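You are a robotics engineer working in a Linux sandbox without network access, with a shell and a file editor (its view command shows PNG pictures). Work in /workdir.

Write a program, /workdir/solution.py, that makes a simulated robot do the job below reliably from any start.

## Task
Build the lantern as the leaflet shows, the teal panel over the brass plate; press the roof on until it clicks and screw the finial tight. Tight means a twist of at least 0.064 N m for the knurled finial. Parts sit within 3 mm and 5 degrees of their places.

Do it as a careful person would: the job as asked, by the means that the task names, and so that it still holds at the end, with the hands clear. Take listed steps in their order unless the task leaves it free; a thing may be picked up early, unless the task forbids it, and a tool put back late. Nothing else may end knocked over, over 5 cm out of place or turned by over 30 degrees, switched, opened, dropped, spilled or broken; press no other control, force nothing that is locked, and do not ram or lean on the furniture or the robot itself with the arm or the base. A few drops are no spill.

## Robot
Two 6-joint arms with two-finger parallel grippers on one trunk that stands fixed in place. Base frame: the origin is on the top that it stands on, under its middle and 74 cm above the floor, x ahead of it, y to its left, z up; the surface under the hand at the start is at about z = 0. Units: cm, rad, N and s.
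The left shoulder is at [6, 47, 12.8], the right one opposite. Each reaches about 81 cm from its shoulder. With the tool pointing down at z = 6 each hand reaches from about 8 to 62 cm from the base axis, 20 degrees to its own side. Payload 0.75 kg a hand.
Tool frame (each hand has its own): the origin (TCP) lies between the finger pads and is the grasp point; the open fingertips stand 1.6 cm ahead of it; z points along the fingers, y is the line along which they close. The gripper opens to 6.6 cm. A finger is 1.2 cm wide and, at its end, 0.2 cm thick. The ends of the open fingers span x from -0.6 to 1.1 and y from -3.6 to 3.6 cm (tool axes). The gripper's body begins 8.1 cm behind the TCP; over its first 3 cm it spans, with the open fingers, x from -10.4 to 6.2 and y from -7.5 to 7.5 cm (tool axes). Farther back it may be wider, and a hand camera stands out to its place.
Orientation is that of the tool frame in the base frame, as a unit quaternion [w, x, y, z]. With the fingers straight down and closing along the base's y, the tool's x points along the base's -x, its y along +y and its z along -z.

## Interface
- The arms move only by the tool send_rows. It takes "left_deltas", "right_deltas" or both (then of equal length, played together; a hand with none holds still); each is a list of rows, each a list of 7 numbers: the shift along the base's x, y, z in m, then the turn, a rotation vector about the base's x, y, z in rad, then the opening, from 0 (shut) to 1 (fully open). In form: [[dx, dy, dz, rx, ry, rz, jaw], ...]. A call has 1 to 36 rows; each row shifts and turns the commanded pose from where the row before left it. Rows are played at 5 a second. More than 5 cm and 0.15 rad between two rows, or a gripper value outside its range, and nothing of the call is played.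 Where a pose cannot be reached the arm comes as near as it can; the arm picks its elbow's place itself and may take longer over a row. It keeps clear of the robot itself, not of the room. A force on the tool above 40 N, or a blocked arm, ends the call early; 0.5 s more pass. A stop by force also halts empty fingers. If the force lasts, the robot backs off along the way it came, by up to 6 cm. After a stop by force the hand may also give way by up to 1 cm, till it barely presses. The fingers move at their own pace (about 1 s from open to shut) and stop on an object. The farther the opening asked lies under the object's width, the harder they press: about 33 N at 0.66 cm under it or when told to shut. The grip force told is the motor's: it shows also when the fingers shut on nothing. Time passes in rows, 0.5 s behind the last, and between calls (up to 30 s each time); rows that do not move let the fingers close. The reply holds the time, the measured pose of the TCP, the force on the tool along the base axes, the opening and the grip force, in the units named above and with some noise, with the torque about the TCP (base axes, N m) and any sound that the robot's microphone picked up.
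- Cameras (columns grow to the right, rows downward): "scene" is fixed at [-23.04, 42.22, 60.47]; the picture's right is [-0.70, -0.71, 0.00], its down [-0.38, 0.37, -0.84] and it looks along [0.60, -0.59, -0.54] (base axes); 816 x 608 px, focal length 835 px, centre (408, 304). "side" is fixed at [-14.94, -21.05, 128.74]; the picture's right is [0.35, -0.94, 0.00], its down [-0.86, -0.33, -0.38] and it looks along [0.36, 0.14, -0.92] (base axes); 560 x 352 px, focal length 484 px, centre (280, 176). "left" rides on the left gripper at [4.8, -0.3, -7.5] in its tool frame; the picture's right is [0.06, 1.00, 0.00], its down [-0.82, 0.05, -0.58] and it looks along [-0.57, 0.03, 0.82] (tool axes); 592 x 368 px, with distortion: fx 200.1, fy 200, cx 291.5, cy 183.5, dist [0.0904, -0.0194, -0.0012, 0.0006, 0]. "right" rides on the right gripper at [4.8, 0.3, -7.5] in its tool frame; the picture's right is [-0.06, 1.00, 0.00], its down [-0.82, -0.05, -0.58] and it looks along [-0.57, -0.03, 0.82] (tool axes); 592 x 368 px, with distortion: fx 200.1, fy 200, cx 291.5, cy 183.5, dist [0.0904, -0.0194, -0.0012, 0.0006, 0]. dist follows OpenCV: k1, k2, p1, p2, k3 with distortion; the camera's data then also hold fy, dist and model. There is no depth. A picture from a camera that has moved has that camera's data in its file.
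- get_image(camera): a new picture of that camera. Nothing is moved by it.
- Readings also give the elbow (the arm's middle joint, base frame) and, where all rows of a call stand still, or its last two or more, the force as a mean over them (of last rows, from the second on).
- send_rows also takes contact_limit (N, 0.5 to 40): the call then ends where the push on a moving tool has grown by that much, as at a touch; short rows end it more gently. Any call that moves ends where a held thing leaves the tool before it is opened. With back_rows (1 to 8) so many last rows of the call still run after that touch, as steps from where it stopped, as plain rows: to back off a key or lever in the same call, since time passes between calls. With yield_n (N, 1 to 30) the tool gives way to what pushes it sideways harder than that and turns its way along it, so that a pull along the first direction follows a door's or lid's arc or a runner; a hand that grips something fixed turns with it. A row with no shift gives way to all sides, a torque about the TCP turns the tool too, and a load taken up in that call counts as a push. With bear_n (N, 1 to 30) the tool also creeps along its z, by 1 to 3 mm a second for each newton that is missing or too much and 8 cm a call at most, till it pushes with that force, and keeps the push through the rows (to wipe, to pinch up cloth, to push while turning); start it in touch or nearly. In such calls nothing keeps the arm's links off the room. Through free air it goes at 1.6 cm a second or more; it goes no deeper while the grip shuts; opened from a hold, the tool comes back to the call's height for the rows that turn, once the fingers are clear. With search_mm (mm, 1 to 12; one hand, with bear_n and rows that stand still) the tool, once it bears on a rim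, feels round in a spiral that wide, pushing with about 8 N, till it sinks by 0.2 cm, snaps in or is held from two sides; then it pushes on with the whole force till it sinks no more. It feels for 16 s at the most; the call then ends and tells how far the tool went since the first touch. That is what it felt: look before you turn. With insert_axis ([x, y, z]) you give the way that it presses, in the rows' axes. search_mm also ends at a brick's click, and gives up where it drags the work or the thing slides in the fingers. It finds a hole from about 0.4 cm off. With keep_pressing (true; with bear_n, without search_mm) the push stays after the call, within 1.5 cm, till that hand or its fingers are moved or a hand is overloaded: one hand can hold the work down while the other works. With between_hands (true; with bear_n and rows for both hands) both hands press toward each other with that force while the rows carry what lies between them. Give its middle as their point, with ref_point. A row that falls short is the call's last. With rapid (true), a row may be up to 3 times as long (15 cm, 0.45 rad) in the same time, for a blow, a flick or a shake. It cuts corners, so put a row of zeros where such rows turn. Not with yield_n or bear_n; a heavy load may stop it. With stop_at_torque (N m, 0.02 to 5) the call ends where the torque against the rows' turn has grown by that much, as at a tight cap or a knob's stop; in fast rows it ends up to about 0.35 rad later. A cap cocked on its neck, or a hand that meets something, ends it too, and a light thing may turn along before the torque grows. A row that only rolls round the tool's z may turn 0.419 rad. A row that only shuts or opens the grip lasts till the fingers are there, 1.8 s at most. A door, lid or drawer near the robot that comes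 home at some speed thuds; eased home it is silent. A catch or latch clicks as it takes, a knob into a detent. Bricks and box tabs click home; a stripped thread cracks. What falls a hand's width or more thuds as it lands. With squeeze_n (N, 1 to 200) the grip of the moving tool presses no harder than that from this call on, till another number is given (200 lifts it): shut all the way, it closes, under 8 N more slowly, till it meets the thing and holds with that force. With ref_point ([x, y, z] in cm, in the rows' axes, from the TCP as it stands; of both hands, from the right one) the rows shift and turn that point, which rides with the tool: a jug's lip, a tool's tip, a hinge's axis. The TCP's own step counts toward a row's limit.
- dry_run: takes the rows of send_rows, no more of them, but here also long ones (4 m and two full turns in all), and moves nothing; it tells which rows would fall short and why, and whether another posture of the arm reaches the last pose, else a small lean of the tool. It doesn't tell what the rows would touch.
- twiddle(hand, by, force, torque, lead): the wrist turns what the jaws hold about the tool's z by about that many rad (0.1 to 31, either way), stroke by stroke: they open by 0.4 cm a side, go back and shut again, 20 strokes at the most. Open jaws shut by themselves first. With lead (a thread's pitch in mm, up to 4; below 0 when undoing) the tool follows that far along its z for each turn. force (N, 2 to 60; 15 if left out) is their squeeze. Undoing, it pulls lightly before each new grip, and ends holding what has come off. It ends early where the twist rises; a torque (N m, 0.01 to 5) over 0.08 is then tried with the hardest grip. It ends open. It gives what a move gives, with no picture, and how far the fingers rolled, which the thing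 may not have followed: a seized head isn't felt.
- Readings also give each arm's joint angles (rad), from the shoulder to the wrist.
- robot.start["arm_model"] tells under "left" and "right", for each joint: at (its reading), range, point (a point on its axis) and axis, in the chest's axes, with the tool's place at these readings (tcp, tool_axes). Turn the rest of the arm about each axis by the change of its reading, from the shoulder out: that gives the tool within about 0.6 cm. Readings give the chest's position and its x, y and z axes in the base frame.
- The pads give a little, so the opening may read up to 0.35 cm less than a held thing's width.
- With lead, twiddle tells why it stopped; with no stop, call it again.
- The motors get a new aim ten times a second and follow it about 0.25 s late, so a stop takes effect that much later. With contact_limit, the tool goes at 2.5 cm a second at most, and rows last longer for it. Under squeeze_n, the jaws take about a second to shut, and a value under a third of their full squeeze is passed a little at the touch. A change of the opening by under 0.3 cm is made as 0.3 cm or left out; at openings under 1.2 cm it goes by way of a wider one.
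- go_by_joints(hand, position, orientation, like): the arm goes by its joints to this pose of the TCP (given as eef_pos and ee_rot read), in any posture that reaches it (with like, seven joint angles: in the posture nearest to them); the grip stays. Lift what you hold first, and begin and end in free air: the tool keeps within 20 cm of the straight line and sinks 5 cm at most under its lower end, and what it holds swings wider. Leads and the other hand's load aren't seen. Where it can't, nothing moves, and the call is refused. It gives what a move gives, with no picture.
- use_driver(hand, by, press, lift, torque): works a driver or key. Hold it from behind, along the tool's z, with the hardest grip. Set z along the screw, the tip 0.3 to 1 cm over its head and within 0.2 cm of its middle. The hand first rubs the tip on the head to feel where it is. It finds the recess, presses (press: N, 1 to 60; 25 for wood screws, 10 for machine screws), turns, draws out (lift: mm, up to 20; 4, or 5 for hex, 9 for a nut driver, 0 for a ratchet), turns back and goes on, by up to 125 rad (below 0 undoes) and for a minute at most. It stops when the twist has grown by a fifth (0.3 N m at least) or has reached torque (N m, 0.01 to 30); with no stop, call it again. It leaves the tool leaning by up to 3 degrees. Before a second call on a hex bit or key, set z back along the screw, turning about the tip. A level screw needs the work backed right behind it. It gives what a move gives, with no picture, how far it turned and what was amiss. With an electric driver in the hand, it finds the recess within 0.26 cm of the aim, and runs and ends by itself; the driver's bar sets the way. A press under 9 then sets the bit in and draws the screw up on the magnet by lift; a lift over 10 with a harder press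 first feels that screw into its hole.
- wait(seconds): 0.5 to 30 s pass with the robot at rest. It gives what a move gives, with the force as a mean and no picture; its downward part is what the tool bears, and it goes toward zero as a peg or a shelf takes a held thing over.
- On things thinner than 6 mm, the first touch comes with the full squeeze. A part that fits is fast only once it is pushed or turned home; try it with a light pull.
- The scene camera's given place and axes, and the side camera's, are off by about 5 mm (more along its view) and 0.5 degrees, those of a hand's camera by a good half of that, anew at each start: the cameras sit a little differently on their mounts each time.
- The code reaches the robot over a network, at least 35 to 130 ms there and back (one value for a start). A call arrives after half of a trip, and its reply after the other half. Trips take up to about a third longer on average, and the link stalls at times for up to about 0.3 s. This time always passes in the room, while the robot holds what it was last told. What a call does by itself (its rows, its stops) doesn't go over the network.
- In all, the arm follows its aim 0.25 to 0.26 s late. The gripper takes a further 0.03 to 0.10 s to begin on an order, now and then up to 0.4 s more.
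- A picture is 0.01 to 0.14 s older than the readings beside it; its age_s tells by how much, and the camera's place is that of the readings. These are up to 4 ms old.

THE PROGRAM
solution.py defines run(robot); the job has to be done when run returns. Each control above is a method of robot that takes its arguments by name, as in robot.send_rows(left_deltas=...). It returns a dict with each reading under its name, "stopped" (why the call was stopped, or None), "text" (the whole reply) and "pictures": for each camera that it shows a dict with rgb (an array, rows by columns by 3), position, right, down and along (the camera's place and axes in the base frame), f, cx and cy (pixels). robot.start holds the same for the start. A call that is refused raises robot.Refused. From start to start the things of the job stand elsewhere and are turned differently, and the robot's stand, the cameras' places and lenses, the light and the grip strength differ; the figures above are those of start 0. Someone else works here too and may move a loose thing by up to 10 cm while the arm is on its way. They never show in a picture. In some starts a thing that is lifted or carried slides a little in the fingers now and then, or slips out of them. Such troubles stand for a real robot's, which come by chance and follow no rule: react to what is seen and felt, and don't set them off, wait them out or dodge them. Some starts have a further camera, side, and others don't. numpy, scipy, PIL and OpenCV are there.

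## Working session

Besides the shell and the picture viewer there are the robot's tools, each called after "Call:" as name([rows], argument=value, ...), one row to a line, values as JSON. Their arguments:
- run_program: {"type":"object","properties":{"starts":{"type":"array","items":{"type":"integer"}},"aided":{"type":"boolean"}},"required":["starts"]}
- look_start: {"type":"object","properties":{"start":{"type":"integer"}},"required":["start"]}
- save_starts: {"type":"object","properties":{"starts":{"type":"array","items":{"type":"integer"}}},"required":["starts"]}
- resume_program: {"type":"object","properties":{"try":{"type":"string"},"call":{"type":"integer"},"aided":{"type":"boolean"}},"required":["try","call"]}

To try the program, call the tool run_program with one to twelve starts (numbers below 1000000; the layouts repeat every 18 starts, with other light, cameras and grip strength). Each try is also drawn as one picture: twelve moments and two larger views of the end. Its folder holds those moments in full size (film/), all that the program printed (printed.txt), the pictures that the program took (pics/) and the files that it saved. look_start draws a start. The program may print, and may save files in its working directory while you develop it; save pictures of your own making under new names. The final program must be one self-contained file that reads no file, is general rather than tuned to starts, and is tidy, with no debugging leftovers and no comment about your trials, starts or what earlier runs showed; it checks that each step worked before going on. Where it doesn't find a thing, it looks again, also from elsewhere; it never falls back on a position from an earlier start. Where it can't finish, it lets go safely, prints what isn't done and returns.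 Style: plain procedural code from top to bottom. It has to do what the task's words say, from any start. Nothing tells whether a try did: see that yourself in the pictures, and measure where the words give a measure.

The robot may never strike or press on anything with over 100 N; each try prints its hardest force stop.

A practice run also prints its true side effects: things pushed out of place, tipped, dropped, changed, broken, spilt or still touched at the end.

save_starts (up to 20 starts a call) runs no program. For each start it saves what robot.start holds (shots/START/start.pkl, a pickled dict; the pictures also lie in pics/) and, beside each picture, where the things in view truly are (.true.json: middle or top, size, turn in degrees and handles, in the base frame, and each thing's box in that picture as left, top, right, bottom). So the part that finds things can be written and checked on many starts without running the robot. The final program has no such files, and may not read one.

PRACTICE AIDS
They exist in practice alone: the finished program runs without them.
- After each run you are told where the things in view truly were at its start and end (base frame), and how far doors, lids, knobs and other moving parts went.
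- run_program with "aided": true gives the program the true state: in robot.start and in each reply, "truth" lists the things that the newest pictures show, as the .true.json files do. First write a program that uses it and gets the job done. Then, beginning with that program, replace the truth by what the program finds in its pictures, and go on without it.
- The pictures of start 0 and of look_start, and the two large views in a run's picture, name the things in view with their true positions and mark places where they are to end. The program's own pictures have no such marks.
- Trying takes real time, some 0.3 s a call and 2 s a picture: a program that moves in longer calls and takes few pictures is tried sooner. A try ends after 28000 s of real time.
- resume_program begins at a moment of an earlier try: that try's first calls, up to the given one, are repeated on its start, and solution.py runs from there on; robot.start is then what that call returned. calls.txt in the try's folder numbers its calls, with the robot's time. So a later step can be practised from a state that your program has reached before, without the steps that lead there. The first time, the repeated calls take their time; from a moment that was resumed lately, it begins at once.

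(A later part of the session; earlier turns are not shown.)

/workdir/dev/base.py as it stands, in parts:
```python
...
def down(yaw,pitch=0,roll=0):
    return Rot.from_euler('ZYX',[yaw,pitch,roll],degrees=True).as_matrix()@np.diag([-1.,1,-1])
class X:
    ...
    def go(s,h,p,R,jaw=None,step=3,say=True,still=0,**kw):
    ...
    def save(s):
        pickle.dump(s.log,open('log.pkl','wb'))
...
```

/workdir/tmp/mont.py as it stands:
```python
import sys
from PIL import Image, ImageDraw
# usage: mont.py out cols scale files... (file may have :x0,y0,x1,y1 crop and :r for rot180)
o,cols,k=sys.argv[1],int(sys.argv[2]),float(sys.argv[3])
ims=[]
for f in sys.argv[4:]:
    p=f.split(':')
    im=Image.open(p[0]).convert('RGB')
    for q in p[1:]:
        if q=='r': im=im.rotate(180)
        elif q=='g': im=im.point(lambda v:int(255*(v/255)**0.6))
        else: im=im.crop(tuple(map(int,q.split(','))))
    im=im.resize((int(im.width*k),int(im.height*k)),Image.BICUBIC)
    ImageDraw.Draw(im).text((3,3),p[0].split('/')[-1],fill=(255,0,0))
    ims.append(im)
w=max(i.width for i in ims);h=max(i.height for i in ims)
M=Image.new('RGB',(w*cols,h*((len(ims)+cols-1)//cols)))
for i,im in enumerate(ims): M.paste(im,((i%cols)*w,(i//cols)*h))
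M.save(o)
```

Call:
run_program(starts=[10], aided=true)

```text
start 10: the program ran to its end; ended at 57 s after 48 calls; force stops 0; side effects: none; picture: runs/005_start10/film.png
truly, at the start (base frame, cm): lantern frame middle [34.9, -9.0, 4.8], turned 22.0 degrees; teal lantern panel middle [36.4, 18.1, 4.5], turned -91.0 degrees; pink lantern panel middle [26.1, 18.4, 4.5], turned -91.0 degrees; brown lantern panel middle [41.1, 18.0, 4.5], turned -91.0 degrees; gold lantern panel middle [31.1, 18.3, 4.5], turned -91.0 degrees; battery candle middle [26.4, -27.2, 3.9], turned -89.0 degrees; lantern roof middle [36.6, -34.0, 3.2], turned -89.0 degrees; knurled finial middle [26.2, -36.2, 2.1], turned -89.0 degrees; panel tray middle [33.7, 18.2, 0.9], turned -91.0 degrees; lantern tray middle [32.1, -33.1, 0.6], turned -89.0 degrees; fretwork lantern leaflet middle [58.5, -2.9, 13.3], turned -88.0 degrees; pink t-shirt middle [31.5, 50.7, 2.2], its own corners (two of the hem, then the upper outer ends) [[33.8, 45.6, 0.3], [30.9, 51.1, 0.2], [37.7, 53.9, 0.1], [20.0, 46.3, 0.2]], the middle of its top edge [28.0, 55.2, 0.2], 22% lying open
truly, at the end (base frame, cm): lantern frame middle [17.0, -1.3, 4.8], turned -22.0 degrees; teal lantern panel middle [36.4, 18.1, 4.5], turned -91.0 degrees; pink lantern panel middle [26.1, 18.4, 4.5], turned -91.0 degrees; brown lantern panel middle [41.1, 18.0, 4.5], turned -91.0 degrees; gold lantern panel middle [31.1, 18.3, 4.5], turned -91.0 degrees; battery candle middle [26.4, -27.2, 3.9], turned -89.0 degrees; lantern roof middle [36.6, -34.0, 3.2], turned -89.0 degrees; knurled finial middle [26.2, -36.2, 2.1], turned -89.0 degrees; lantern tray middle [32.1, -33.1, 0.6], turned -89.0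 degrees; panel tray middle [33.7, 18.2, 0.9], turned -91.0 degrees; pink t-shirt middle [31.5, 50.7, 2.2], its own corners (two of the hem, then the upper outer ends) [[33.8, 45.6, 0.3], [30.9, 51.1, 0.2], [37.7, 53.9, 0.1], [20.0, 46.3, 0.2]], the middle of its top edge [28.0, 55.2, 0.2], 22% lying open; fretwork lantern leaflet middle [58.5, -2.9, 13.3], turned -88.0 degrees
.03 -0.21 -1.54] [-2.33 -0.79 -0.08] None [-0.3, 1.3, -6.6] 3.96 0.2
{'name': 'lantern frame', 'centre': [17.0, -1.3, 4.8], 'size': [8.8, 8.9, 9.6], 'yaw': -22.0, 'tilt': 0, 'foot_top_z': [0.0, 9.6]}
right t 28.8 goal [ 25. -25.  22.] err [0.05 0.47 0.  ] [-0.34  0.    0.  ] None [6.2, 6.6, 1.9] 6.6 0.1
left t 32.2 goal [16.  0. 14.] err [0.   0.38 0.12] [-0.11 -0.69  0.23] None [-3.9, 14.1, -3.8] 6.6 0.0
["left joints allow a turn about the tool's z of: [4.363, -1.571]"]
left t 33.6 goal [16.   3.4 17. ] err [-0.1  -0.24 -0.9 ] [ 0.92 -0.46  0.34] None [2.9, -13.7, 0.9] 6.6 0.1
["left joints allow a turn about the tool's z of: [4.363, -1.571]"]
left t 35.2 goal [16.  -3.4 17. ] err [0.01 0.23 0.08] [ 0.   -0.69  0.23] None [-3.3, 18.5, -7.5] 6.6 0.0
["left joints allow a turn about the tool's z of: [4.363, -1.571]"]
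left t 37.5 goal [16.  0. 15.] err [-0.12  0.02 -1.13] [ 2.56 -0.8  -0.33] None [3.1, -17.4, 2.3] 6.6 0.1
["left joints allow a turn about the tool's z of: [5.061, -0.873]"]
left t 39.7 goal [19.4  0.  17. ] err [-0.1   0.28  0.07] [ 1.78 -0.65 -0.32] None [-2.6, 7.1, -0.5] 6.6 0.0
["left joints allow a turn about the tool's z of: [5.934, -0.175]"]
left t 41.4 goal [12.6  0.  17. ] err [ 0.17  0.03 -1.18] [ 3.32 -0.73 -0.16] None [2.4, -18.2, 4.0] 6.6 0.1
["left joints allow a turn about the tool's z of: [5.934, 0.0]"]
left t 42.8 goal [12.6  0.  12. ] err [ 0.06  0.15 -0.35] [ 2.27 -0.81 -0.16] None [1.0, -9.0, 2.5] 6.6 0.0
["left joints allow a turn about the tool's z of: [5.934, 0.0]"]
left t 46.2 goal [16.  0. 20.] err [-0.08  0.03 -1.07] [ 1.38 -0.34  0.23] None [-1.6, 5.3, -6.2] 6.6 0.0
["left joints allow a turn about the tool's z of: [4.363, -1.571]"]
left t 48.5 goal [16.  0. 14.] err [-0.13  0.02 -0.47] [0.54 0.4  0.08] None [1.8, -12.2, 2.7] 6.6 0.0
["left joints allow a turn about the tool's z of: [3.491, -2.443]"]
left t 50.7 goal [19.4  0.  17. ] err [-0.21  0.25  0.14] [0.08 1.22 0.16] None [-4.5, 14.6, -5.2] 6.6 0.0
["left joints allow a turn about the tool's z of: [2.618, -3.316]"]
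left t 52.3 goal [12.6  0.  17. ] err [ 0.16 -0.   -1.05] [ 1.78  1.46 -0.  ] None [3.5, -17.1, 3.4] 6.6 0.1
["left joints allow a turn about the tool's z of: [2.793, -3.142]"]
left t 53.7 goal [16.  0. 13.] err [-0.07  0.17  0.39] [0.16 1.13 0.16] None [0.5, -4.8, 4.1] 6.6 0.0
["left joints allow a turn about the tool's z of: [2.793, -3.142]"]
left t 56.8 goal [28. 30. 26.] err [ 0.01 -0.16 -0.17] [-0.11  0.23 -0.46] None [1.9, -1.8, -4.3] 6.6 0.1
```

```bash
cd /workdir; P=runs/005_start10/pics; head -38 runs/005_start10/printed.txt | grep -v "^left_\|chest" | cut -c1-200;  S=($(ls $P/*scene.png));  F=($(ls $P/*right.png)); python3 tmp/mont.py tmp/b.png 3 1 "${S[1]}:100,100,692,468" "${S[2]}:100,100,692,468" "${S[3]}:200,150,792,518" ${F[2]} ${F[3]} ${F[4]}
```

```text
left t 1.8 goal [28. 30. 26.] err [ 0.27 -0.29  0.19] [-0.23 -0.23  0.34] None [6.3, -5.6, 4.6] 6.6 0.2
right t 3.6 goal [ 33.05 -13.36  14.  ] err [-0.02 -0.11  0.61] [ 0.97 -0.16  0.01] None [0.5, 1.4, 5.9] 4.0 0.0
right t 6.0 goal [ 33.05 -13.36   7.  ] err [-0.03 -0.11  0.68] [ 0.97 -0.16 -0.1 ] None [1.0, 1.7, 5.1] 4.0 0.1
right t 8.5 goal [ 33.05 -13.36   7.  ] err [-0.16  0.02  0.62] [ 1.1  -0.25  0.26] None [1.5, 1.6, 7.8] 1.36 32.7
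right t 11.2 goal [ 33.05 -13.36  10.  ] err [-0.36 -0.29 -1.08] [-0.8   1.13  0.15] None [-2.6, -2.4, -5.1] 1.36 32.9
{'name': 'lantern frame', 'centre': [35.2, -10.1, 5.9], 'size': [8.8, 8.9, 9.6], 'yaw': 18.0, 'tilt': 2, 'foot_top_z': [0.9, 11.0]}
t: 12.9
right_eef_pos: [32.73, -13.62, 9.0]
right_ee_rot: [-0.011, -0.192, 0.981, -0.005]
right_contact_force: [-1.6, -2.5, -6.6]
right_mean force: [-1.78, -2.41, -6.35]
right_moment: [0.2, -0.05, -0.02]
right_width: 1.36
right_grasp_force: 33.3
right_joint angles: [0.892, 0.321, 0.0, 1.606, 0.009, 1.239, 0.503]
right_elbow: [15.51, -35.2, 39.39]
right t 19.3 goal [11.78 -2.15 10.  ] err [-0.03 -0.41  0.  ] [-0.24 -0.77  0.05] None [-1.4, -13.4, -3.9] 1.36 32.0
{'name': 'lantern frame', 'centre': [16.8, -1.5, 7.3], 'size': [8.8, 8.9, 9.6], 'yaw': -22.0, 'tilt': 3, 'foot_top_z': [2.2, 12.4]}
right t 22.2 goal [11.78 -2.15  6.5 ] err [-0.13 -0.15  1.13] [ 0.08 -0.94  0.05] None [0.2, 1.3, 16.7] 1.36 33.2
{'name': 'lantern frame', 'centre': [16.8, -1.2, 5.0], 'size': [8.8, 8.9, 9.6], 'yaw': -22.0, 'tilt': 3, 'foot_top_z': [0.0, 10.0]}
right t 24.3 goal [11.78 -2.15  6.5 ] err [-0.08 -0.14  0.6 ] [ 0.18 -1.07  0.05] None [-0.3, 1.5, 4.5] 3.96 0.1
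right t 26.1 goal [11.78 -2.15 16.  ] err [-0.03 -0.21 -1.54] [-2.33 -0.79 -0.08] None [-0.3, 1.3, -6.6] 3.96 0.2
{'name': 'lantern frame', 'centre': [17.0, -1.3, 4.8], 'size': [8.8, 8.9, 9.6], 'yaw': -22.0, 'tilt': 0, 'foot_top_z': [0.0, 9.6]}
right t 28.8 goal [ 25. -25.  22.] err [0.05 0.47 0.  ] [-0.34  0.    0.  ] None [6.2, 6.6, 1.9] 6.6 0.1
left t 32.2 goal [16.  0. 14.] err [0.   0.38 0.12] [-0.11 -0.69  0.23] None [-3.9, 14.1, -3.8] 6.6 0.0
["left joints allow a turn about the tool's z of: [4.363, -1.571]"]
left t 33.6 goal [16.   3.4 17. ] err [-0.1  -0.24 -0.9 ] [ 0.92 -0.46  0.34] None [2.9, -13.7, 0.9] 6.6 0.1
```

View /workdir/tmp/b.png

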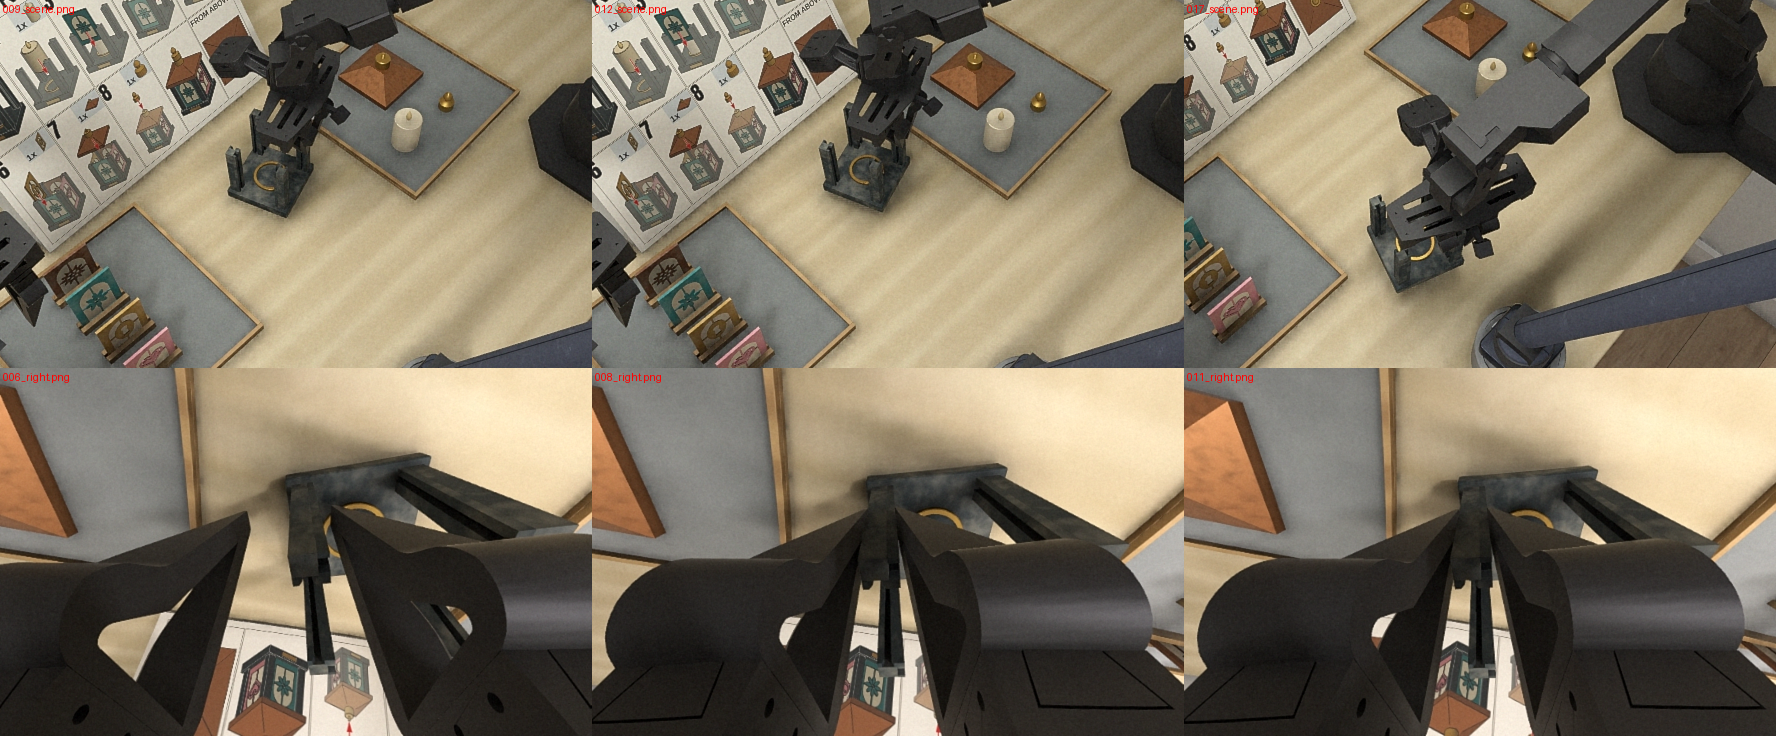

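```bash
cd /workdir; cat > dev/kin0.py <<'E'
import numpy as np
from scipy.spatial.transform import Rotation as Rot
def pose(r,h):
    q=r[h+'_ee_rot']
    return np.array(r[h+'_eef_pos'],float), Rot.from_quat([q[1],q[2],q[3],q[0]]).as_matrix()
J=[0,1,3,4,5,6]
class Arm:
    def __init__(s,start,h):
        m=start['arm_model'][h]
        s.at=np.array(m['at'])[J]; s.pt=np.array(m['point'])[J]+[0,0,12.8]; s.ax=np.array(m['axis'])[J]; s.ax/=np.linalg.norm(s.ax,axis=1)[:,None]
        s.tcp=np.array(m['tcp'])+[0,0,12.8]; s.R=Rot.from_matrix(np.array(m['tool_axes']).T).as_matrix()
    def fk(s,q):
        R=np.eye(3);t=np.zeros(3);A=[];P=[]
        for i in range(6):
            A.append(R@s.ax[i]);P.append(R@s.pt[i]+t)
            Ri=Rot.from_rotvec(s.ax[i]*(q[i]-s.at[i])).as_matrix()
            t=t+R@(s.pt[i]-Ri@s.pt[i]);R=R@Ri
        p=R@s.tcp+t
        A=np.array(A);P=np.array(P)
        return p,R@s.R,np.vstack([np.cross(A,p-P).T,A.T]),A,P
    def ik(s,p,R,q):
        q=q.copy()
        for _ in range(20):
            p1,R1,Jm,_,_=s.fk(q)
            e=np.r_[p-p1,Rot.from_matrix(R@R1.T).as_rotvec()]
            q+=np.linalg.solve(Jm,e)
            if abs(e).max()<1e-6:break
        return q
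E
cat > tmp/a1.py <<'E'
import sys;sys.path.insert(0,'dev')
from kin0 import *
import pickle
np.set_printoptions(precision=3,suppress=True,linewidth=200)
for f in ['runs/004_start9','runs/005_start10']:
    L=pickle.load(open(f+'/log.pkl','rb'))
    st=L[0]['r'];A={h:Arm(st,h) for h in('left','right')}
    prev={h:np.array(st[h+'_joint angles'])[J] for h in A}
    for e in L:
        if e['kind']!='move':continue
        h=e['h'];q=np.array(e['r'][h+'_joint angles'])[J]
        p,R=pose(e['r'],h);p1,R1,*_=A[h].fk(q)
        qc=A[h].ik(*e['cmd'],q)
        if f.endswith('10') or e['r']['t']<25: print(h[0],'fk %.2f %.2f'%(np.linalg.norm(p1-p),np.degrees(Rot.from_matrix(R1@R.T).magnitude())),'dq',np.round((q-prev[h])*1e3).astype(int),'lag',np.round((qc-q)*1e3).astype(int))
        prev[h]=q
E
python3 tmp/a1.py
```

```text
l fk 0.03 0.11 dq [-255 -624  674    3  -65 -257] lag [ -5 -14  25  -3 -10  -4]
r fk 0.04 0.11 dq [ 175  236    2   -3 -246  160] lag [ -1  17 -24   4   5  -4]
r fk 0.05 0.07 dq [  42    1   52 -245 -155  110] lag [ -2 -15  -4   5   2  -2]
r fk 0.05 0.07 dq [ -93   53 -134  239  171 -160] lag [ -4  20 -32  10  22  -8]
r fk 0.04 0.07 dq [ -59   73 -119    6   49  -60] lag [ -4  24 -38   4  21  -6]
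r fk 0.08 0.17 dq [  -2   45   94    0 -150    0] lag [ -2  18 -11   4  11  -6]
r fk 0.06 0.10 dq [   2    0 -104    0  151   -1] lag [ -4 -21 -28   4  20  -5]
r fk 0.06 0.14 dq [ 131  -85  122   13  -35 -646] lag [ 11 -29   0 -10  -2   1]
r fk 0.08 0.09 dq [  17  -72  136  -82 -315   33] lag [  7 -24  -8 -11   2  10]
r fk 0.02 0.08 dq [  25   32 -122   89  321 -785] lag [  9   5  -4 -17 -12   8]
r fk 0.05 0.07 dq [ -16  -21  106  133 -276  -70] lag [  4 -36  10 -15 -22  11]
r fk 0.05 0.08 dq [  44  111 -251 -129  323   96] lag [  9  15 -21 -21   3  10]
r fk 0.05 0.16 dq [  31  144 -238   -2   99   33] lag [  6   9 -18 -19   2   5]
r fk 0.06 0.07 dq [  -2   27  117    0 -152    0] lag [  8   4   8 -19 -13   5]
r fk 0.02 0.09 dq [   2    0 -118    0  151    0] lag [  6 -18 -17 -19   3   5]
l fk 0.05 0.18 dq [-237 -512  507    2  -16 -232] lag [-2 -9 16 -2  0 -6]
r fk 0.03 0.10 dq [   5   91  157    9 -274 -378] lag [ 5 17 -4 -9  1  6]
r fk 0.05 0.05 dq [   0   66  143    0 -210   -2] lag [ 5 22 -9 -9  2  8]
r fk 0.06 0.15 dq [ 4  2  2  1 -5  0] lag [  1  20 -11 -10   7   8]
r fk 0.02 0.14 dq [  0  -2 -46  -1  89   2] lag [  1 -13 -17  -9   6   6]
r fk 0.06 0.07 dq [ 557   40 -101  -23   39 1262] lag [ -7  12 -17  15   2  -9]
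r fk 0.07 0.14 dq [  3  30  39   0 -75   5] lag [-10  21   4  15 -23 -14]
r fk 0.05 0.09 dq [  0   7   8  -5 -18   0] lag [-10  14  -4  20  -5 -14]
r fk 0.04 0.14 dq [   0  -38 -195    0  279   -2] lag [-10 -28 -10  20  -2 -12]
r fk 0.01 0.08 dq [-583 -569  469   17   65 -899] lag [-11 -16  16   3  -5 -12]
l fk 0.07 0.11 dq [ 705  681 -465  -12 -213  705] lag [ -4  17 -25  11  11  -8]
l fk 0.07 0.04 dq [-11 -94  81   0  31  -8] lag [ -9 -21   0  11   7 -16]
l fk 0.08 0.17 dq [  25  237 -416    0  163   19] lag [ -4  14 -22  11  10  -5]
l fk 0.05 0.08 dq [  -5  -96  267  -13 -128  776] lag [-13 -34  16  24 -24  -9]
l fk 0.04 0.13 dq [ -72    7 -118    4   98  711] lag [ -9 -12  20  19 -38  -3]
l fk 0.03 0.09 dq [134 -23  80   0 -31 138] lag [ -5 -45  31  19 -41  -3]
l fk 0.03 0.04 dq [   2   -1  141    0 -158    5] lag [ -7 -24  26  19 -39  -8]
l fk 0.04 0.12 dq [  -71    -2  -241    10   229 -1641] lag [ -6 -14 -14  10   6  -8]
l fk 0.04 0.07 dq [  -6   -2  182   14 -190 -792] lag [ 0 -9 -1 -5 -2 -1]
l fk 0.03 0.10 dq [ -73   11 -138   14  124 -857] lag [  5   6  -6 -19 -10   3]
l fk 0.05 0.11 dq [133 -20  73   0 -26 129] lag [ 10 -30  13 -19 -18  12]
l fk 0.06 0.07 dq [ -67    2   84    0 -114  -66] lag [  7   3   6 -19 -17   8]
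l fk 0.03 0.17 dq [-696 -703  487  -14  213  867] lag [ 0 -6 -1 -5  2  8]
```

```bash
cd /workdir; cat > dev/e4.py <<'E'
def run(robot):
    x=X(robot)
    x.go('right',[25,-28,22],down(0),say=False)
    x.go('left',[17,3,17],down(-45),say=False)
    p=np.array([17,3,17.])
    for ax,st,n in [(2,0.25,10),(2,-0.25,14),(2,0.25,4),(1,0.1,10),(1,-0.1,14),(0,0.1,10),(0,-0.1,14)]:
        for i in range(n):
            p[ax]+=st
            x.go('left',p,down(-45),say=False)
    for i in range(4):
        r=robot.wait(seconds=2); x.log.append(dict(kind='move',h='left',cmd=x.cmd['left'],r=r))
    x.go('left',p+[0,0,-6],down(-45),say=False)
    for i in range(6):
        r=robot.wait(seconds=0.5*(i+1)); x.log.append(dict(kind='move',h='left',cmd=x.cmd['left'],r=r))
    x.go('left',p,down(-45),say=False)
    for i in range(4):
        x.go('left',p,down(-45),say=False)
    for i in range(6): x.go('left',p,down(-45+0.4*i),say=False)
    for i in range(6): x.go('left',p,down(-43-0.4*i),say=False)
    print(robot.dry_run(left_deltas=[[0,-0.2,0,0,0,0,1]])['text'])
    x.save()
E
cat dev/base.py dev/e4.py > solution.py
```

```text
(no output)
```

Call:
run_program(starts=[10])

```text
start 10: the program ran to its end; ended at 100 s after 107 calls; force stops 0; side effects: none; picture: runs/006_start10/film.png
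truly, at the start (base frame, cm): lantern frame middle [34.9, -9.0, 4.8], turned 22.0 degrees; teal lantern panel middle [36.4, 18.1, 4.5], turned -91.0 degrees; pink lantern panel middle [26.1, 18.4, 4.5], turned -91.0 degrees; brown lantern panel middle [41.1, 18.0, 4.5], turned -91.0 degrees; gold lantern panel middle [31.1, 18.3, 4.5], turned -91.0 degrees; battery candle middle [26.4, -27.2, 3.9], turned -89.0 degrees; lantern roof middle [36.6, -34.0, 3.2], turned -89.0 degrees; knurled finial middle [26.2, -36.2, 2.1], turned -89.0 degrees; panel tray middle [33.7, 18.2, 0.9], turned -91.0 degrees; lantern tray middle [32.1, -33.1, 0.6], turned -89.0 degrees; fretwork lantern leaflet middle [58.5, -2.9, 13.3], turned -88.0 degrees; pink t-shirt middle [31.5, 50.7, 2.2], its own corners (two of the hem, then the upper outer ends) [[33.8, 45.6, 0.3], [30.9, 51.1, 0.2], [37.7, 53.9, 0.1], [20.0, 46.3, 0.2]], the middle of its top edge [28.0, 55.2, 0.2], 22% lying open
truly, at the end (base frame, cm): lantern frame middle [34.9, -9.0, 4.8], turned 22.0 degrees; teal lantern panel middle [36.4, 18.1, 4.5], turned -91.0 degrees; pink lantern panel middle [26.1, 18.4, 4.5], turned -91.0 degrees; brown lantern panel middle [41.1, 18.0, 4.5], turned -91.0 degrees; gold lantern panel middle [31.1, 18.3, 4.5], turned -91.0 degrees; battery candle middle [26.4, -27.2, 3.9], turned -89.0 degrees; lantern roof middle [36.6, -34.0, 3.2], turned -89.0 degrees; knurled finial middle [26.2, -36.2, 2.1], turned -89.0 degrees; lantern tray middle [32.1, -33.1, 0.6], turned -89.0 degrees; panel tray middle [33.7, 18.2, 0.9], turned -91.0 degrees; fretwork lantern leaflet middle [58.5, -2.9, 13.3], turned -88.0 degrees
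left hand would fall short: row 1 (row 1: the arm is stretched; short by 9.7 cm and 0.0 rad; no clear posture reaches the last pose from here)
```

```bash
cd /workdir; cat > tmp/a2.py <<'E'
import sys;sys.path.insert(0,'dev')
from kin0 import *
import pickle,glob
np.set_printoptions(precision=2,suppress=True,linewidth=200)
f=sorted(glob.glob('runs/*/log.pkl'))[-1]
L=pickle.load(open(f,'rb'))
st=L[0]['r'];A={h:Arm(st,h) for h in('left','right')}
q0=None
for e in L:
    if e['kind']!='move' or e['h']!='left':continue
    h=e['h'];q=np.array(e['r'][h+'_joint angles'])[J]
    if q0 is None:q0=q
    p,R=pose(e['r'],h)
    qc=A[h].ik(*e['cmd'],q)
    print('%5.1f'%e['r']['t'],*['%5.2f'%v for v in e['cmd'][0]],'|',*['%5.2f'%v for v in p-e['cmd'][0]],'q',*['%4d'%v for v in np.round((q-q0)*1e3)],'lag',*['%3d'%v for v in np.round((qc-q)*1e3)])
E
python3 tmp/a2.py | awk 'NR%2==1 || NR>76'; cat $(ls -d runs/*|tail -1)/printed.txt
```

```text
  3.6 17.00  3.00 17.00 |  0.06  0.42  0.17 q    0    0    0    0    0    0 lag   8  10 -11  -7  -6   1
  5.1 17.00  3.00 17.50 | -0.01  0.22 -0.02 q    3    2  -12    0    5    0 lag   5   7 -14  -7   5   1
  6.6 17.00  3.00 18.00 | -0.02  0.24 -0.07 q    3    2  -28    0   22    0 lag   5   6 -14  -7   5   1
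  8.1 17.00  3.00 18.50 | -0.05  0.23 -0.17 q    3    2  -42    0   36    0 lag   5   6 -15  -7   7   1
  9.7 17.00  3.00 19.00 | -0.06  0.20 -0.12 q    5    2  -61    0   56    0 lag   3   5 -13  -7   3   1
 11.2 17.00  3.00 19.50 | -0.08  0.20 -0.10 q    5    2  -79    2   73    0 lag   3   5 -11  -9   3   1
 12.7 17.00  3.00 19.00 | -0.02  0.04  0.39 q    5    2  -77    2   64    0 lag   3   5   3  -9  -5   1
 14.2 17.00  3.00 18.50 | -0.02  0.04  0.33 q    5    2  -61    2   47    0 lag   3   6   4  -9  -4   1
 15.8 17.00  3.00 18.00 | -0.02  0.03  0.43 q    5    3  -47    2   33    0 lag   3   5   5  -9  -6   1
 17.3 17.00  3.00 17.50 | -0.02  0.03  0.39 q    5    3  -30    2   15    0 lag   3   6   4  -9  -5   1
 18.8 17.00  3.00 17.00 | -0.01  0.02  0.48 q    5    3  -16    2    0    0 lag   3   7   5  -9  -6   1
 20.3 17.00  3.00 16.50 | -0.05  0.08  0.42 q    5    3    2    2  -18    0 lag   3   9   1  -9  -4   1
 21.9 17.00  3.00 16.00 | -0.04  0.10  0.48 q    5    3   17    2  -33    0 lag   3  11   0  -9  -5   1
 23.4 17.00  3.00 16.50 | -0.04  0.22 -0.04 q    5    3   16    2  -28    0 lag   3   9 -13  -9   6   1
 24.9 17.00  3.00 17.00 | -0.07  0.23 -0.12 q    5    5    2    2  -11    0 lag   3   5 -13  -9   5   1
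 26.4 17.00  3.20 17.00 | -0.06  0.02 -0.11 q    5    5    2    2  -11    0 lag   2  -2  -3  -9   2   0
 27.9 17.00  3.40 17.00 | -0.10 -0.07 -0.27 q    5    5    7    2  -11   -1 lag   0  -9   3  -9  -2  -1
 29.4 17.00  3.60 17.00 | -0.10 -0.11 -0.48 q    3    3   16    2  -12   -1 lag   1 -14   4  -9  -4  -2
 31.0 17.00  3.80 17.00 | -0.13 -0.08 -0.96 q    3    0   37    2  -25   -3 lag   0 -17  -7  -9   5  -1
 32.5 17.00  4.00 17.00 | -0.15 -0.09 -0.91 q    3   -5   44    2  -26   -3 lag  -1 -19  -3  -9   3  -2
 34.0 17.00  3.80 17.00 | -0.15  0.12 -0.89 q    3   -7   44    2  -26   -3 lag   0 -10 -14  -9   6  -1
 35.5 17.00  3.60 17.00 | -0.13  0.28 -0.82 q    3   -7   42    2  -26   -3 lag   1  -4 -22  -9  10   0
 37.0 17.00  3.40 17.00 | -0.08  0.23 -0.46 q    3   -7   31    2  -26   -3 lag   2   3 -21  -9  13   1
 38.6 17.00  3.20 17.00 | -0.10  0.31 -0.28 q    3   -7   24    2  -23   -3 lag   4  10 -25  -9  14   3
 40.1 17.00  3.00 17.00 | -0.09  0.34  0.04 q    5   -7   14    2  -21   -1 lag   3  17 -25  -9  15   2
 41.6 17.00  2.80 17.00 | -0.03  0.28  0.16 q    5    0   -2    2  -14   -1 lag   4  17 -20  -9  12   3
 43.1 17.00  2.60 17.00 |  0.00  0.34  0.14 q    5    7  -11    0  -11   -1 lag   5  18 -22  -7  13   4
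 44.7 17.20  2.60 17.00 | -0.20  0.24  0.14 q    5   10  -16    0   -9   -1 lag   1  16 -20  -7  12  -1
 46.2 17.40  2.60 17.00 | -0.24  0.21  0.19 q    1   12  -21    0   -7   -3 lag   0  16 -18  -7  11  -3
 47.7 17.60  2.60 17.00 | -0.26  0.21  0.13 q   -2   14  -23    0   -7   -7 lag  -1  16 -18  -7  12  -3
 49.2 17.80  2.60 17.00 | -0.27  0.24  0.15 q   -6   16  -23    0   -6  -10 lag  -1  16 -21  -7  12  -4
 50.8 18.00  2.60 17.00 | -0.26  0.19  0.15 q  -11   19  -28    0   -4  -15 lag   0  15 -19  -7  11  -3
 52.3 17.80  2.60 17.00 | -0.08  0.18  0.18 q   -9   19  -30    0   -4  -15 lag   2  13 -14  -7  10   1
 53.8 17.60  2.60 17.00 |  0.03  0.16  0.19 q   -7   19  -30    0   -4  -14 lag   4  11 -11  -7   9   4
 55.3 17.40  2.60 17.00 |  0.02  0.13  0.15 q   -4   19  -30    0   -4  -10 lag   5   9  -9  -7   8   4
 56.9 17.20  2.60 17.00 |  0.02  0.06  0.16 q    1   19  -30    0   -4   -5 lag   5   7  -6  -7   7   3
 58.4 17.00  2.60 17.00 |  0.01  0.04  0.08 q    7   19  -28    0   -4    0 lag   3   6  -5  -7   6   3
 59.9 16.80  2.60 17.00 |  0.02  0.04 -0.04 q   10   19  -24    0   -4    4 lag   4   4  -6  -7   5   3
 61.4 16.60  2.60 17.00 |  0.05  0.05 -0.08 q   14   19  -23    0   -6    7 lag   4   2  -5  -7   6   4
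 64.0 16.60  2.60 17.00 |  0.01  0.08 -0.08 q   14   19  -21    0   -6    7 lag   4   2  -7  -7   6   4
 66.5 16.60  2.60 17.00 |  0.00  0.08 -0.09 q   15   19  -21    0   -6    7 lag   3   2  -7  -7   6   4
 69.1 16.60  2.60 17.00 | -0.01  0.09 -0.10 q   15   19  -19    0   -6    7 lag   3   2  -9  -7   6   4
 71.7 16.60  2.60 17.00 | -0.02  0.09 -0.11 q   15   19  -19    0   -6    7 lag   3   2  -9  -7   6   4
 72.6 16.60  2.60 11.00 | -0.03  0.05  0.77 q   15   37  126    0 -185    9 lag   3  18  -4  -7   1   2
 73.7 16.60  2.60 11.00 | -0.04  0.10  0.58 q   15   37  131    0 -189    9 lag   3  18  -9  -7   5   2
 75.3 16.60  2.60 11.00 | -0.04  0.12  0.53 q   15   38  133    0 -189    9 lag   3  17 -11  -7   5   2
 77.3 16.60  2.60 11.00 | -0.03  0.14  0.48 q   15   38  133    0 -191    9 lag   3  17 -11  -7   7   2
 79.9 16.60  2.60 11.00 | -0.05  0.16  0.42 q   15   38  134    0 -191    7 lag   3  17 -12  -7   7   4
 82.9 16.60  2.60 11.00 | -0.02  0.16  0.35 q   15   40  134    0 -191    7 lag   3  15 -12  -7   7   4
 86.5 16.60  2.60 11.00 | -0.02  0.17  0.30 q   15   40  136    0 -191    7 lag   3  15 -14  -7   7   4
 87.5 16.60  2.60 17.00 |  0.00  0.14 -1.52 q   15   38   -4    0  -18    9 lag   3 -17 -24  -7  18   2
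 88.2 16.60  2.60 17.00 |  0.00  0.15 -1.39 q   15   38   -7    0  -14    9 lag   3 -17 -21  -7  14   2
 89.0 16.60  2.60 17.00 |  0.00  0.14 -1.35 q   15   38   -7    0  -12    9 lag   3 -17 -21  -7  12   2
 89.8 16.60  2.60 17.00 |  0.01  0.13 -1.33 q   15   37   -9    0  -12    9 lag   3 -16 -19  -7  12   2
 90.5 16.60  2.60 17.00 |  0.01  0.12 -1.30 q   15   37   -9    0  -12    9 lag   3 -16 -19  -7  12   2
 91.3 16.60  2.60 17.00 |  0.01  0.12 -1.25 q   15   37   -9    0  -12    9 lag   3 -16 -19  -7  12   2
 92.2 16.60  2.60 17.00 |  0.01  0.14 -1.19 q   15   37  -11    0  -11   11 lag   3 -16 -17  -7  11   7
 93.0 16.60  2.60 17.00 | -0.01  0.17 -1.02 q   15   37  -14    0   -4   16 lag   3 -16 -14  -7   4   9
 93.8 16.60  2.60 17.00 |  0.01  0.10 -1.04 q   15   35  -16    0   -7   25 lag   3 -14 -12  -7   7   7
 94.5 16.60  2.60 17.00 |  0.01  0.17 -1.00 q   15   35  -16   -2   -2   35 lag   3 -14 -12  -5   2   4
 95.3 16.60  2.60 17.00 |  0.04  0.03 -0.99 q   15   35  -16   -2   -9   42 lag   3 -14 -12  -5   9   4
 96.0 16.60  2.60 17.00 |  0.03  0.02 -0.97 q   15   35  -16   -2   -9   42 lag   3 -14 -12  -5   9   4
 96.8 16.60  2.60 17.00 |  0.03  0.02 -0.95 q   15   35  -16   -2   -9   42 lag   3 -14 -12  -5   9  -3
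 97.6 16.60  2.60 17.00 |  0.03  0.04 -0.91 q   15   35  -16   -4   -9   39 lag   3 -14 -12  -3   9  -7
 98.3 16.60  2.60 17.00 |  0.02  0.04 -0.89 q   17   33  -16   -4   -9   28 lag   1 -12 -12  -3   9  -3
 99.1 16.60  2.60 17.00 |  0.02  0.04 -0.88 q   17   33  -16   -4   -9   28 lag   1 -12 -12  -3   9 -10
 99.8 16.60  2.60 17.00 |  0.01  0.03 -0.87 q   17   33  -17   -4   -9   18 lag   1 -12 -11  -3   9  -7
left hand would fall short: row 1 (row 1: the arm is stretched; short by 9.7 cm and 0.0 rad; no clear posture reaches the last pose from here)
```

```bash
cd /workdir; cat > tmp/a3.py <<'E'
import sys;sys.path.insert(0,'dev')
from kin0 import *
import pickle,glob
np.set_printoptions(precision=2,suppress=True,linewidth=200)
f=sorted(glob.glob('runs/*/log.pkl'))[-1]
L=pickle.load(open(f,'rb'))
st=L[0]['r'];A={h:Arm(st,h) for h in('left','right')}
q0=None;D=[];T=[]
for e in L:
    if e['kind']!='move' or e['h']!='left':continue
    h=e['h'];q=np.array(e['r'][h+'_joint angles'])[J]
    if q0 is None:q0=q
    p,R=pose(e['r'],h)
    qc=A[h].ik(*e['cmd'],q)
    Jm=A[h].fk(q)[2]
    tau=Jm.T@np.r_[np.array(e['r'][h+'_contact_force'])/100,e['r'][h+'_moment']]
    D.append(qc-q);T.append(tau)
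    if len(D)%3==1:print('%5.1f'%e['r']['t'],'q',*['%4d'%v for v in np.round((q-q0)*1e3)],'lag',*['%3d'%v for v in np.round((qc-q)*1e3)],'tau',*['%5.2f'%v for v in tau])
D=np.array(D);T=np.array(T)
for i in range(6):
    c=np.polyfit(T[:,i],D[:,i]*1e3,1);print(i,c,np.std(np.polyval(c,T[:,i])-D[:,i]*1e3))
    X=np.c_[T,np.ones(len(T))];c=np.linalg.lstsq(X,D[:,i]*1e3,rcond=None)[0];print('   ',c,np.std(X@c-D[:,i]*1e3))
E
python3 tmp/a3.py
```

```text
  3.6 q    0    0    0    0    0    0 lag   8  10 -11  -7  -6   1 tau -0.01  1.17  3.99 -0.10  2.79  0.03
  5.8 q    3    2  -19    0   12    0 lag   5   7 -15  -7   6   1 tau -0.38  1.33  3.87 -0.22  2.16 -0.01
  8.1 q    3    2  -42    0   36    0 lag   5   6 -15  -7   7   1 tau -0.19  1.66  3.95 -0.13  2.09  0.04
 10.4 q    5    2  -73    0   66    0 lag   3   5  -9  -7   2   1 tau  0.01  1.32  3.59 -0.05  2.01 -0.01
 12.7 q    5    2  -77    2   64    0 lag   3   5   3  -9  -5   1 tau -0.31 -1.82 -2.61 -0.15 -0.96  0.02
 15.0 q    5    3  -56    2   40    0 lag   3   5   7  -9  -5   1 tau -0.30 -1.17 -2.22 -0.20 -0.97 -0.02
 17.3 q    5    3  -30    2   15    0 lag   3   6   4  -9  -5   1 tau  0.08 -1.63 -2.25  0.04 -0.74  0.03
 19.5 q    5    3   -9    2   -7    0 lag   3   8   5  -9  -7   1 tau -0.19 -1.67 -2.29 -0.08 -0.72  0.02
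 21.9 q    5    3   17    2  -33    0 lag   3  11   0  -9  -5   1 tau -0.27 -2.01 -2.41 -0.11 -0.63  0.00
 24.1 q    5    5    9    2  -18    0 lag   3   6 -13  -9   4   1 tau -0.13  1.42  4.00 -0.07  2.23  0.03
 26.4 q    5    5    2    2  -11    0 lag   2  -2  -3  -9   2   0 tau -0.32 -0.42 -1.54 -0.15 -0.97  0.05
 28.7 q    3    3   14    2  -11   -1 lag   2 -10   1  -9  -4  -1 tau  0.04 -1.12 -3.33 -0.00 -1.81  0.01
 31.0 q    3    0   37    2  -25   -3 lag   0 -17  -7  -9   5  -1 tau -0.02 -0.57 -3.93  0.11 -2.55  0.01
 33.2 q    3   -7   44    2  -26   -3 lag   0 -14  -8  -9   5  -1 tau  0.10 -0.19 -2.38  0.14 -1.60  0.00
 35.5 q    3   -7   42    2  -26   -3 lag   1  -4 -22  -9  10   0 tau -0.13  2.16  2.78 -0.01  1.02 -0.00
 37.8 q    3   -7   26    2  -23   -3 lag   3   7 -22  -9  12   2 tau -0.06  1.77  3.42 -0.03  1.55 -0.01
 40.1 q    5   -7   14    2  -21   -1 lag   3  17 -25  -9  15   2 tau  0.40  1.13  4.02  0.18  2.37 -0.03
 42.4 q    5    5   -7    2  -12   -1 lag   4  16 -21  -9  12   3 tau -0.38  1.42  4.28 -0.15  2.48 -0.00
 44.7 q    5   10  -16    0   -9   -1 lag   1  16 -20  -7  12  -1 tau  0.02  1.51  4.02  0.06  2.24  0.01
 46.9 q    1   12  -21    0   -7   -3 lag  -2  17 -19  -7  11  -5 tau  0.33  1.10  3.72  0.16  2.28  0.04
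 49.2 q   -6   16  -23    0   -6  -10 lag  -1  16 -21  -7  12  -4 tau  0.23  0.77  3.16  0.14  1.91 -0.00
 51.5 q  -11   19  -30    0   -4  -15 lag   2  14 -16  -7  10  -1 tau -0.27  1.20  3.47 -0.07  1.99  0.05
 53.8 q   -7   19  -30    0   -4  -14 lag   4  11 -11  -7   9   4 tau  0.07 -0.79 -0.31  0.01  0.22 -0.02
 56.1 q    0   19  -30    0   -4   -7 lag   3   8  -7  -7   7   3 tau  0.05 -0.43  0.33  0.04  0.43 -0.02
 58.4 q    7   19  -28    0   -4    0 lag   3   6  -5  -7   6   3 tau -0.44 -1.27 -2.59 -0.19 -1.28 -0.04
 60.7 q   14   19  -23    0   -6    7 lag   2   3  -6  -7   6   2 tau -0.14 -1.46 -2.81 -0.05 -1.27 -0.03
 66.5 q   15   19  -21    0   -6    7 lag   3   2  -7  -7   6   4 tau -0.18 -0.59 -0.97 -0.04 -0.41 -0.02
 72.6 q   15   37  126    0 -185    9 lag   3  18  -4  -7   1   2 tau -0.32 -1.98 -1.79 -0.11 -0.24 -0.04
 77.3 q   15   38  133    0 -191    9 lag   3  17 -11  -7   7   2 tau -0.26 -1.07 -0.69 -0.08  0.18  0.02
 86.5 q   15   40  136    0 -191    7 lag   3  15 -14  -7   7   4 tau  0.36 -0.53  0.28  0.16  0.55  0.01
 89.0 q   15   38   -7    0  -12    9 lag   3 -17 -21  -7  12   2 tau -0.35  2.26  1.30 -0.14 -0.36 -0.00
 91.3 q   15   37   -9    0  -12    9 lag   3 -16 -19  -7  12   2 tau -0.06  2.17  0.86 -0.03 -0.63 -0.03
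 93.8 q   15   35  -16    0   -7   25 lag   3 -14 -12  -7   7   7 tau -0.37  1.52  0.65 -0.13 -0.43 -0.03
 96.0 q   15   35  -16   -2   -9   42 lag   3 -14 -12  -5   9   4 tau -0.58  1.24  0.27 -0.24 -0.63 -0.02
 98.3 q   17   33  -16   -4   -9   28 lag   1 -12 -12  -3   9  -3 tau  0.02  0.51 -1.01  0.07 -1.14  0.04
0 [-2.08  2.51] 1.557719432521006
    [  7.32  -0.2    0.24 -20.8   -0.26 -13.2    2.71] 1.2590346290516823
1 [-1.25  3.55] 11.329459851335224
    [-16.2   -9.95   2.63  36.67   6.38 -33.75   2.22] 3.0333245819038512
2 [-2.39 -8.91] 5.114897388129907
    [ 28.26  -0.71  -3.79 -63.63   2.73  51.02  -8.15] 3.4784602935022524
3 [-0.59 -7.23] 1.4296630875353291
    [-2.81 -1.64  2.53  5.11 -3.42 -1.68 -7.28] 1.329307542359075
4 [1.59 5.08] 5.375857348875136
    [-30.5   -7.54  12.68  66.78 -15.42 -45.99   4.27] 3.1548321576323946
5 [-49.99   0.97] 2.354238666219093
    [  5.83  -0.56   0.6  -15.37  -0.68 -48.42   1.08] 2.2542409944379833
```

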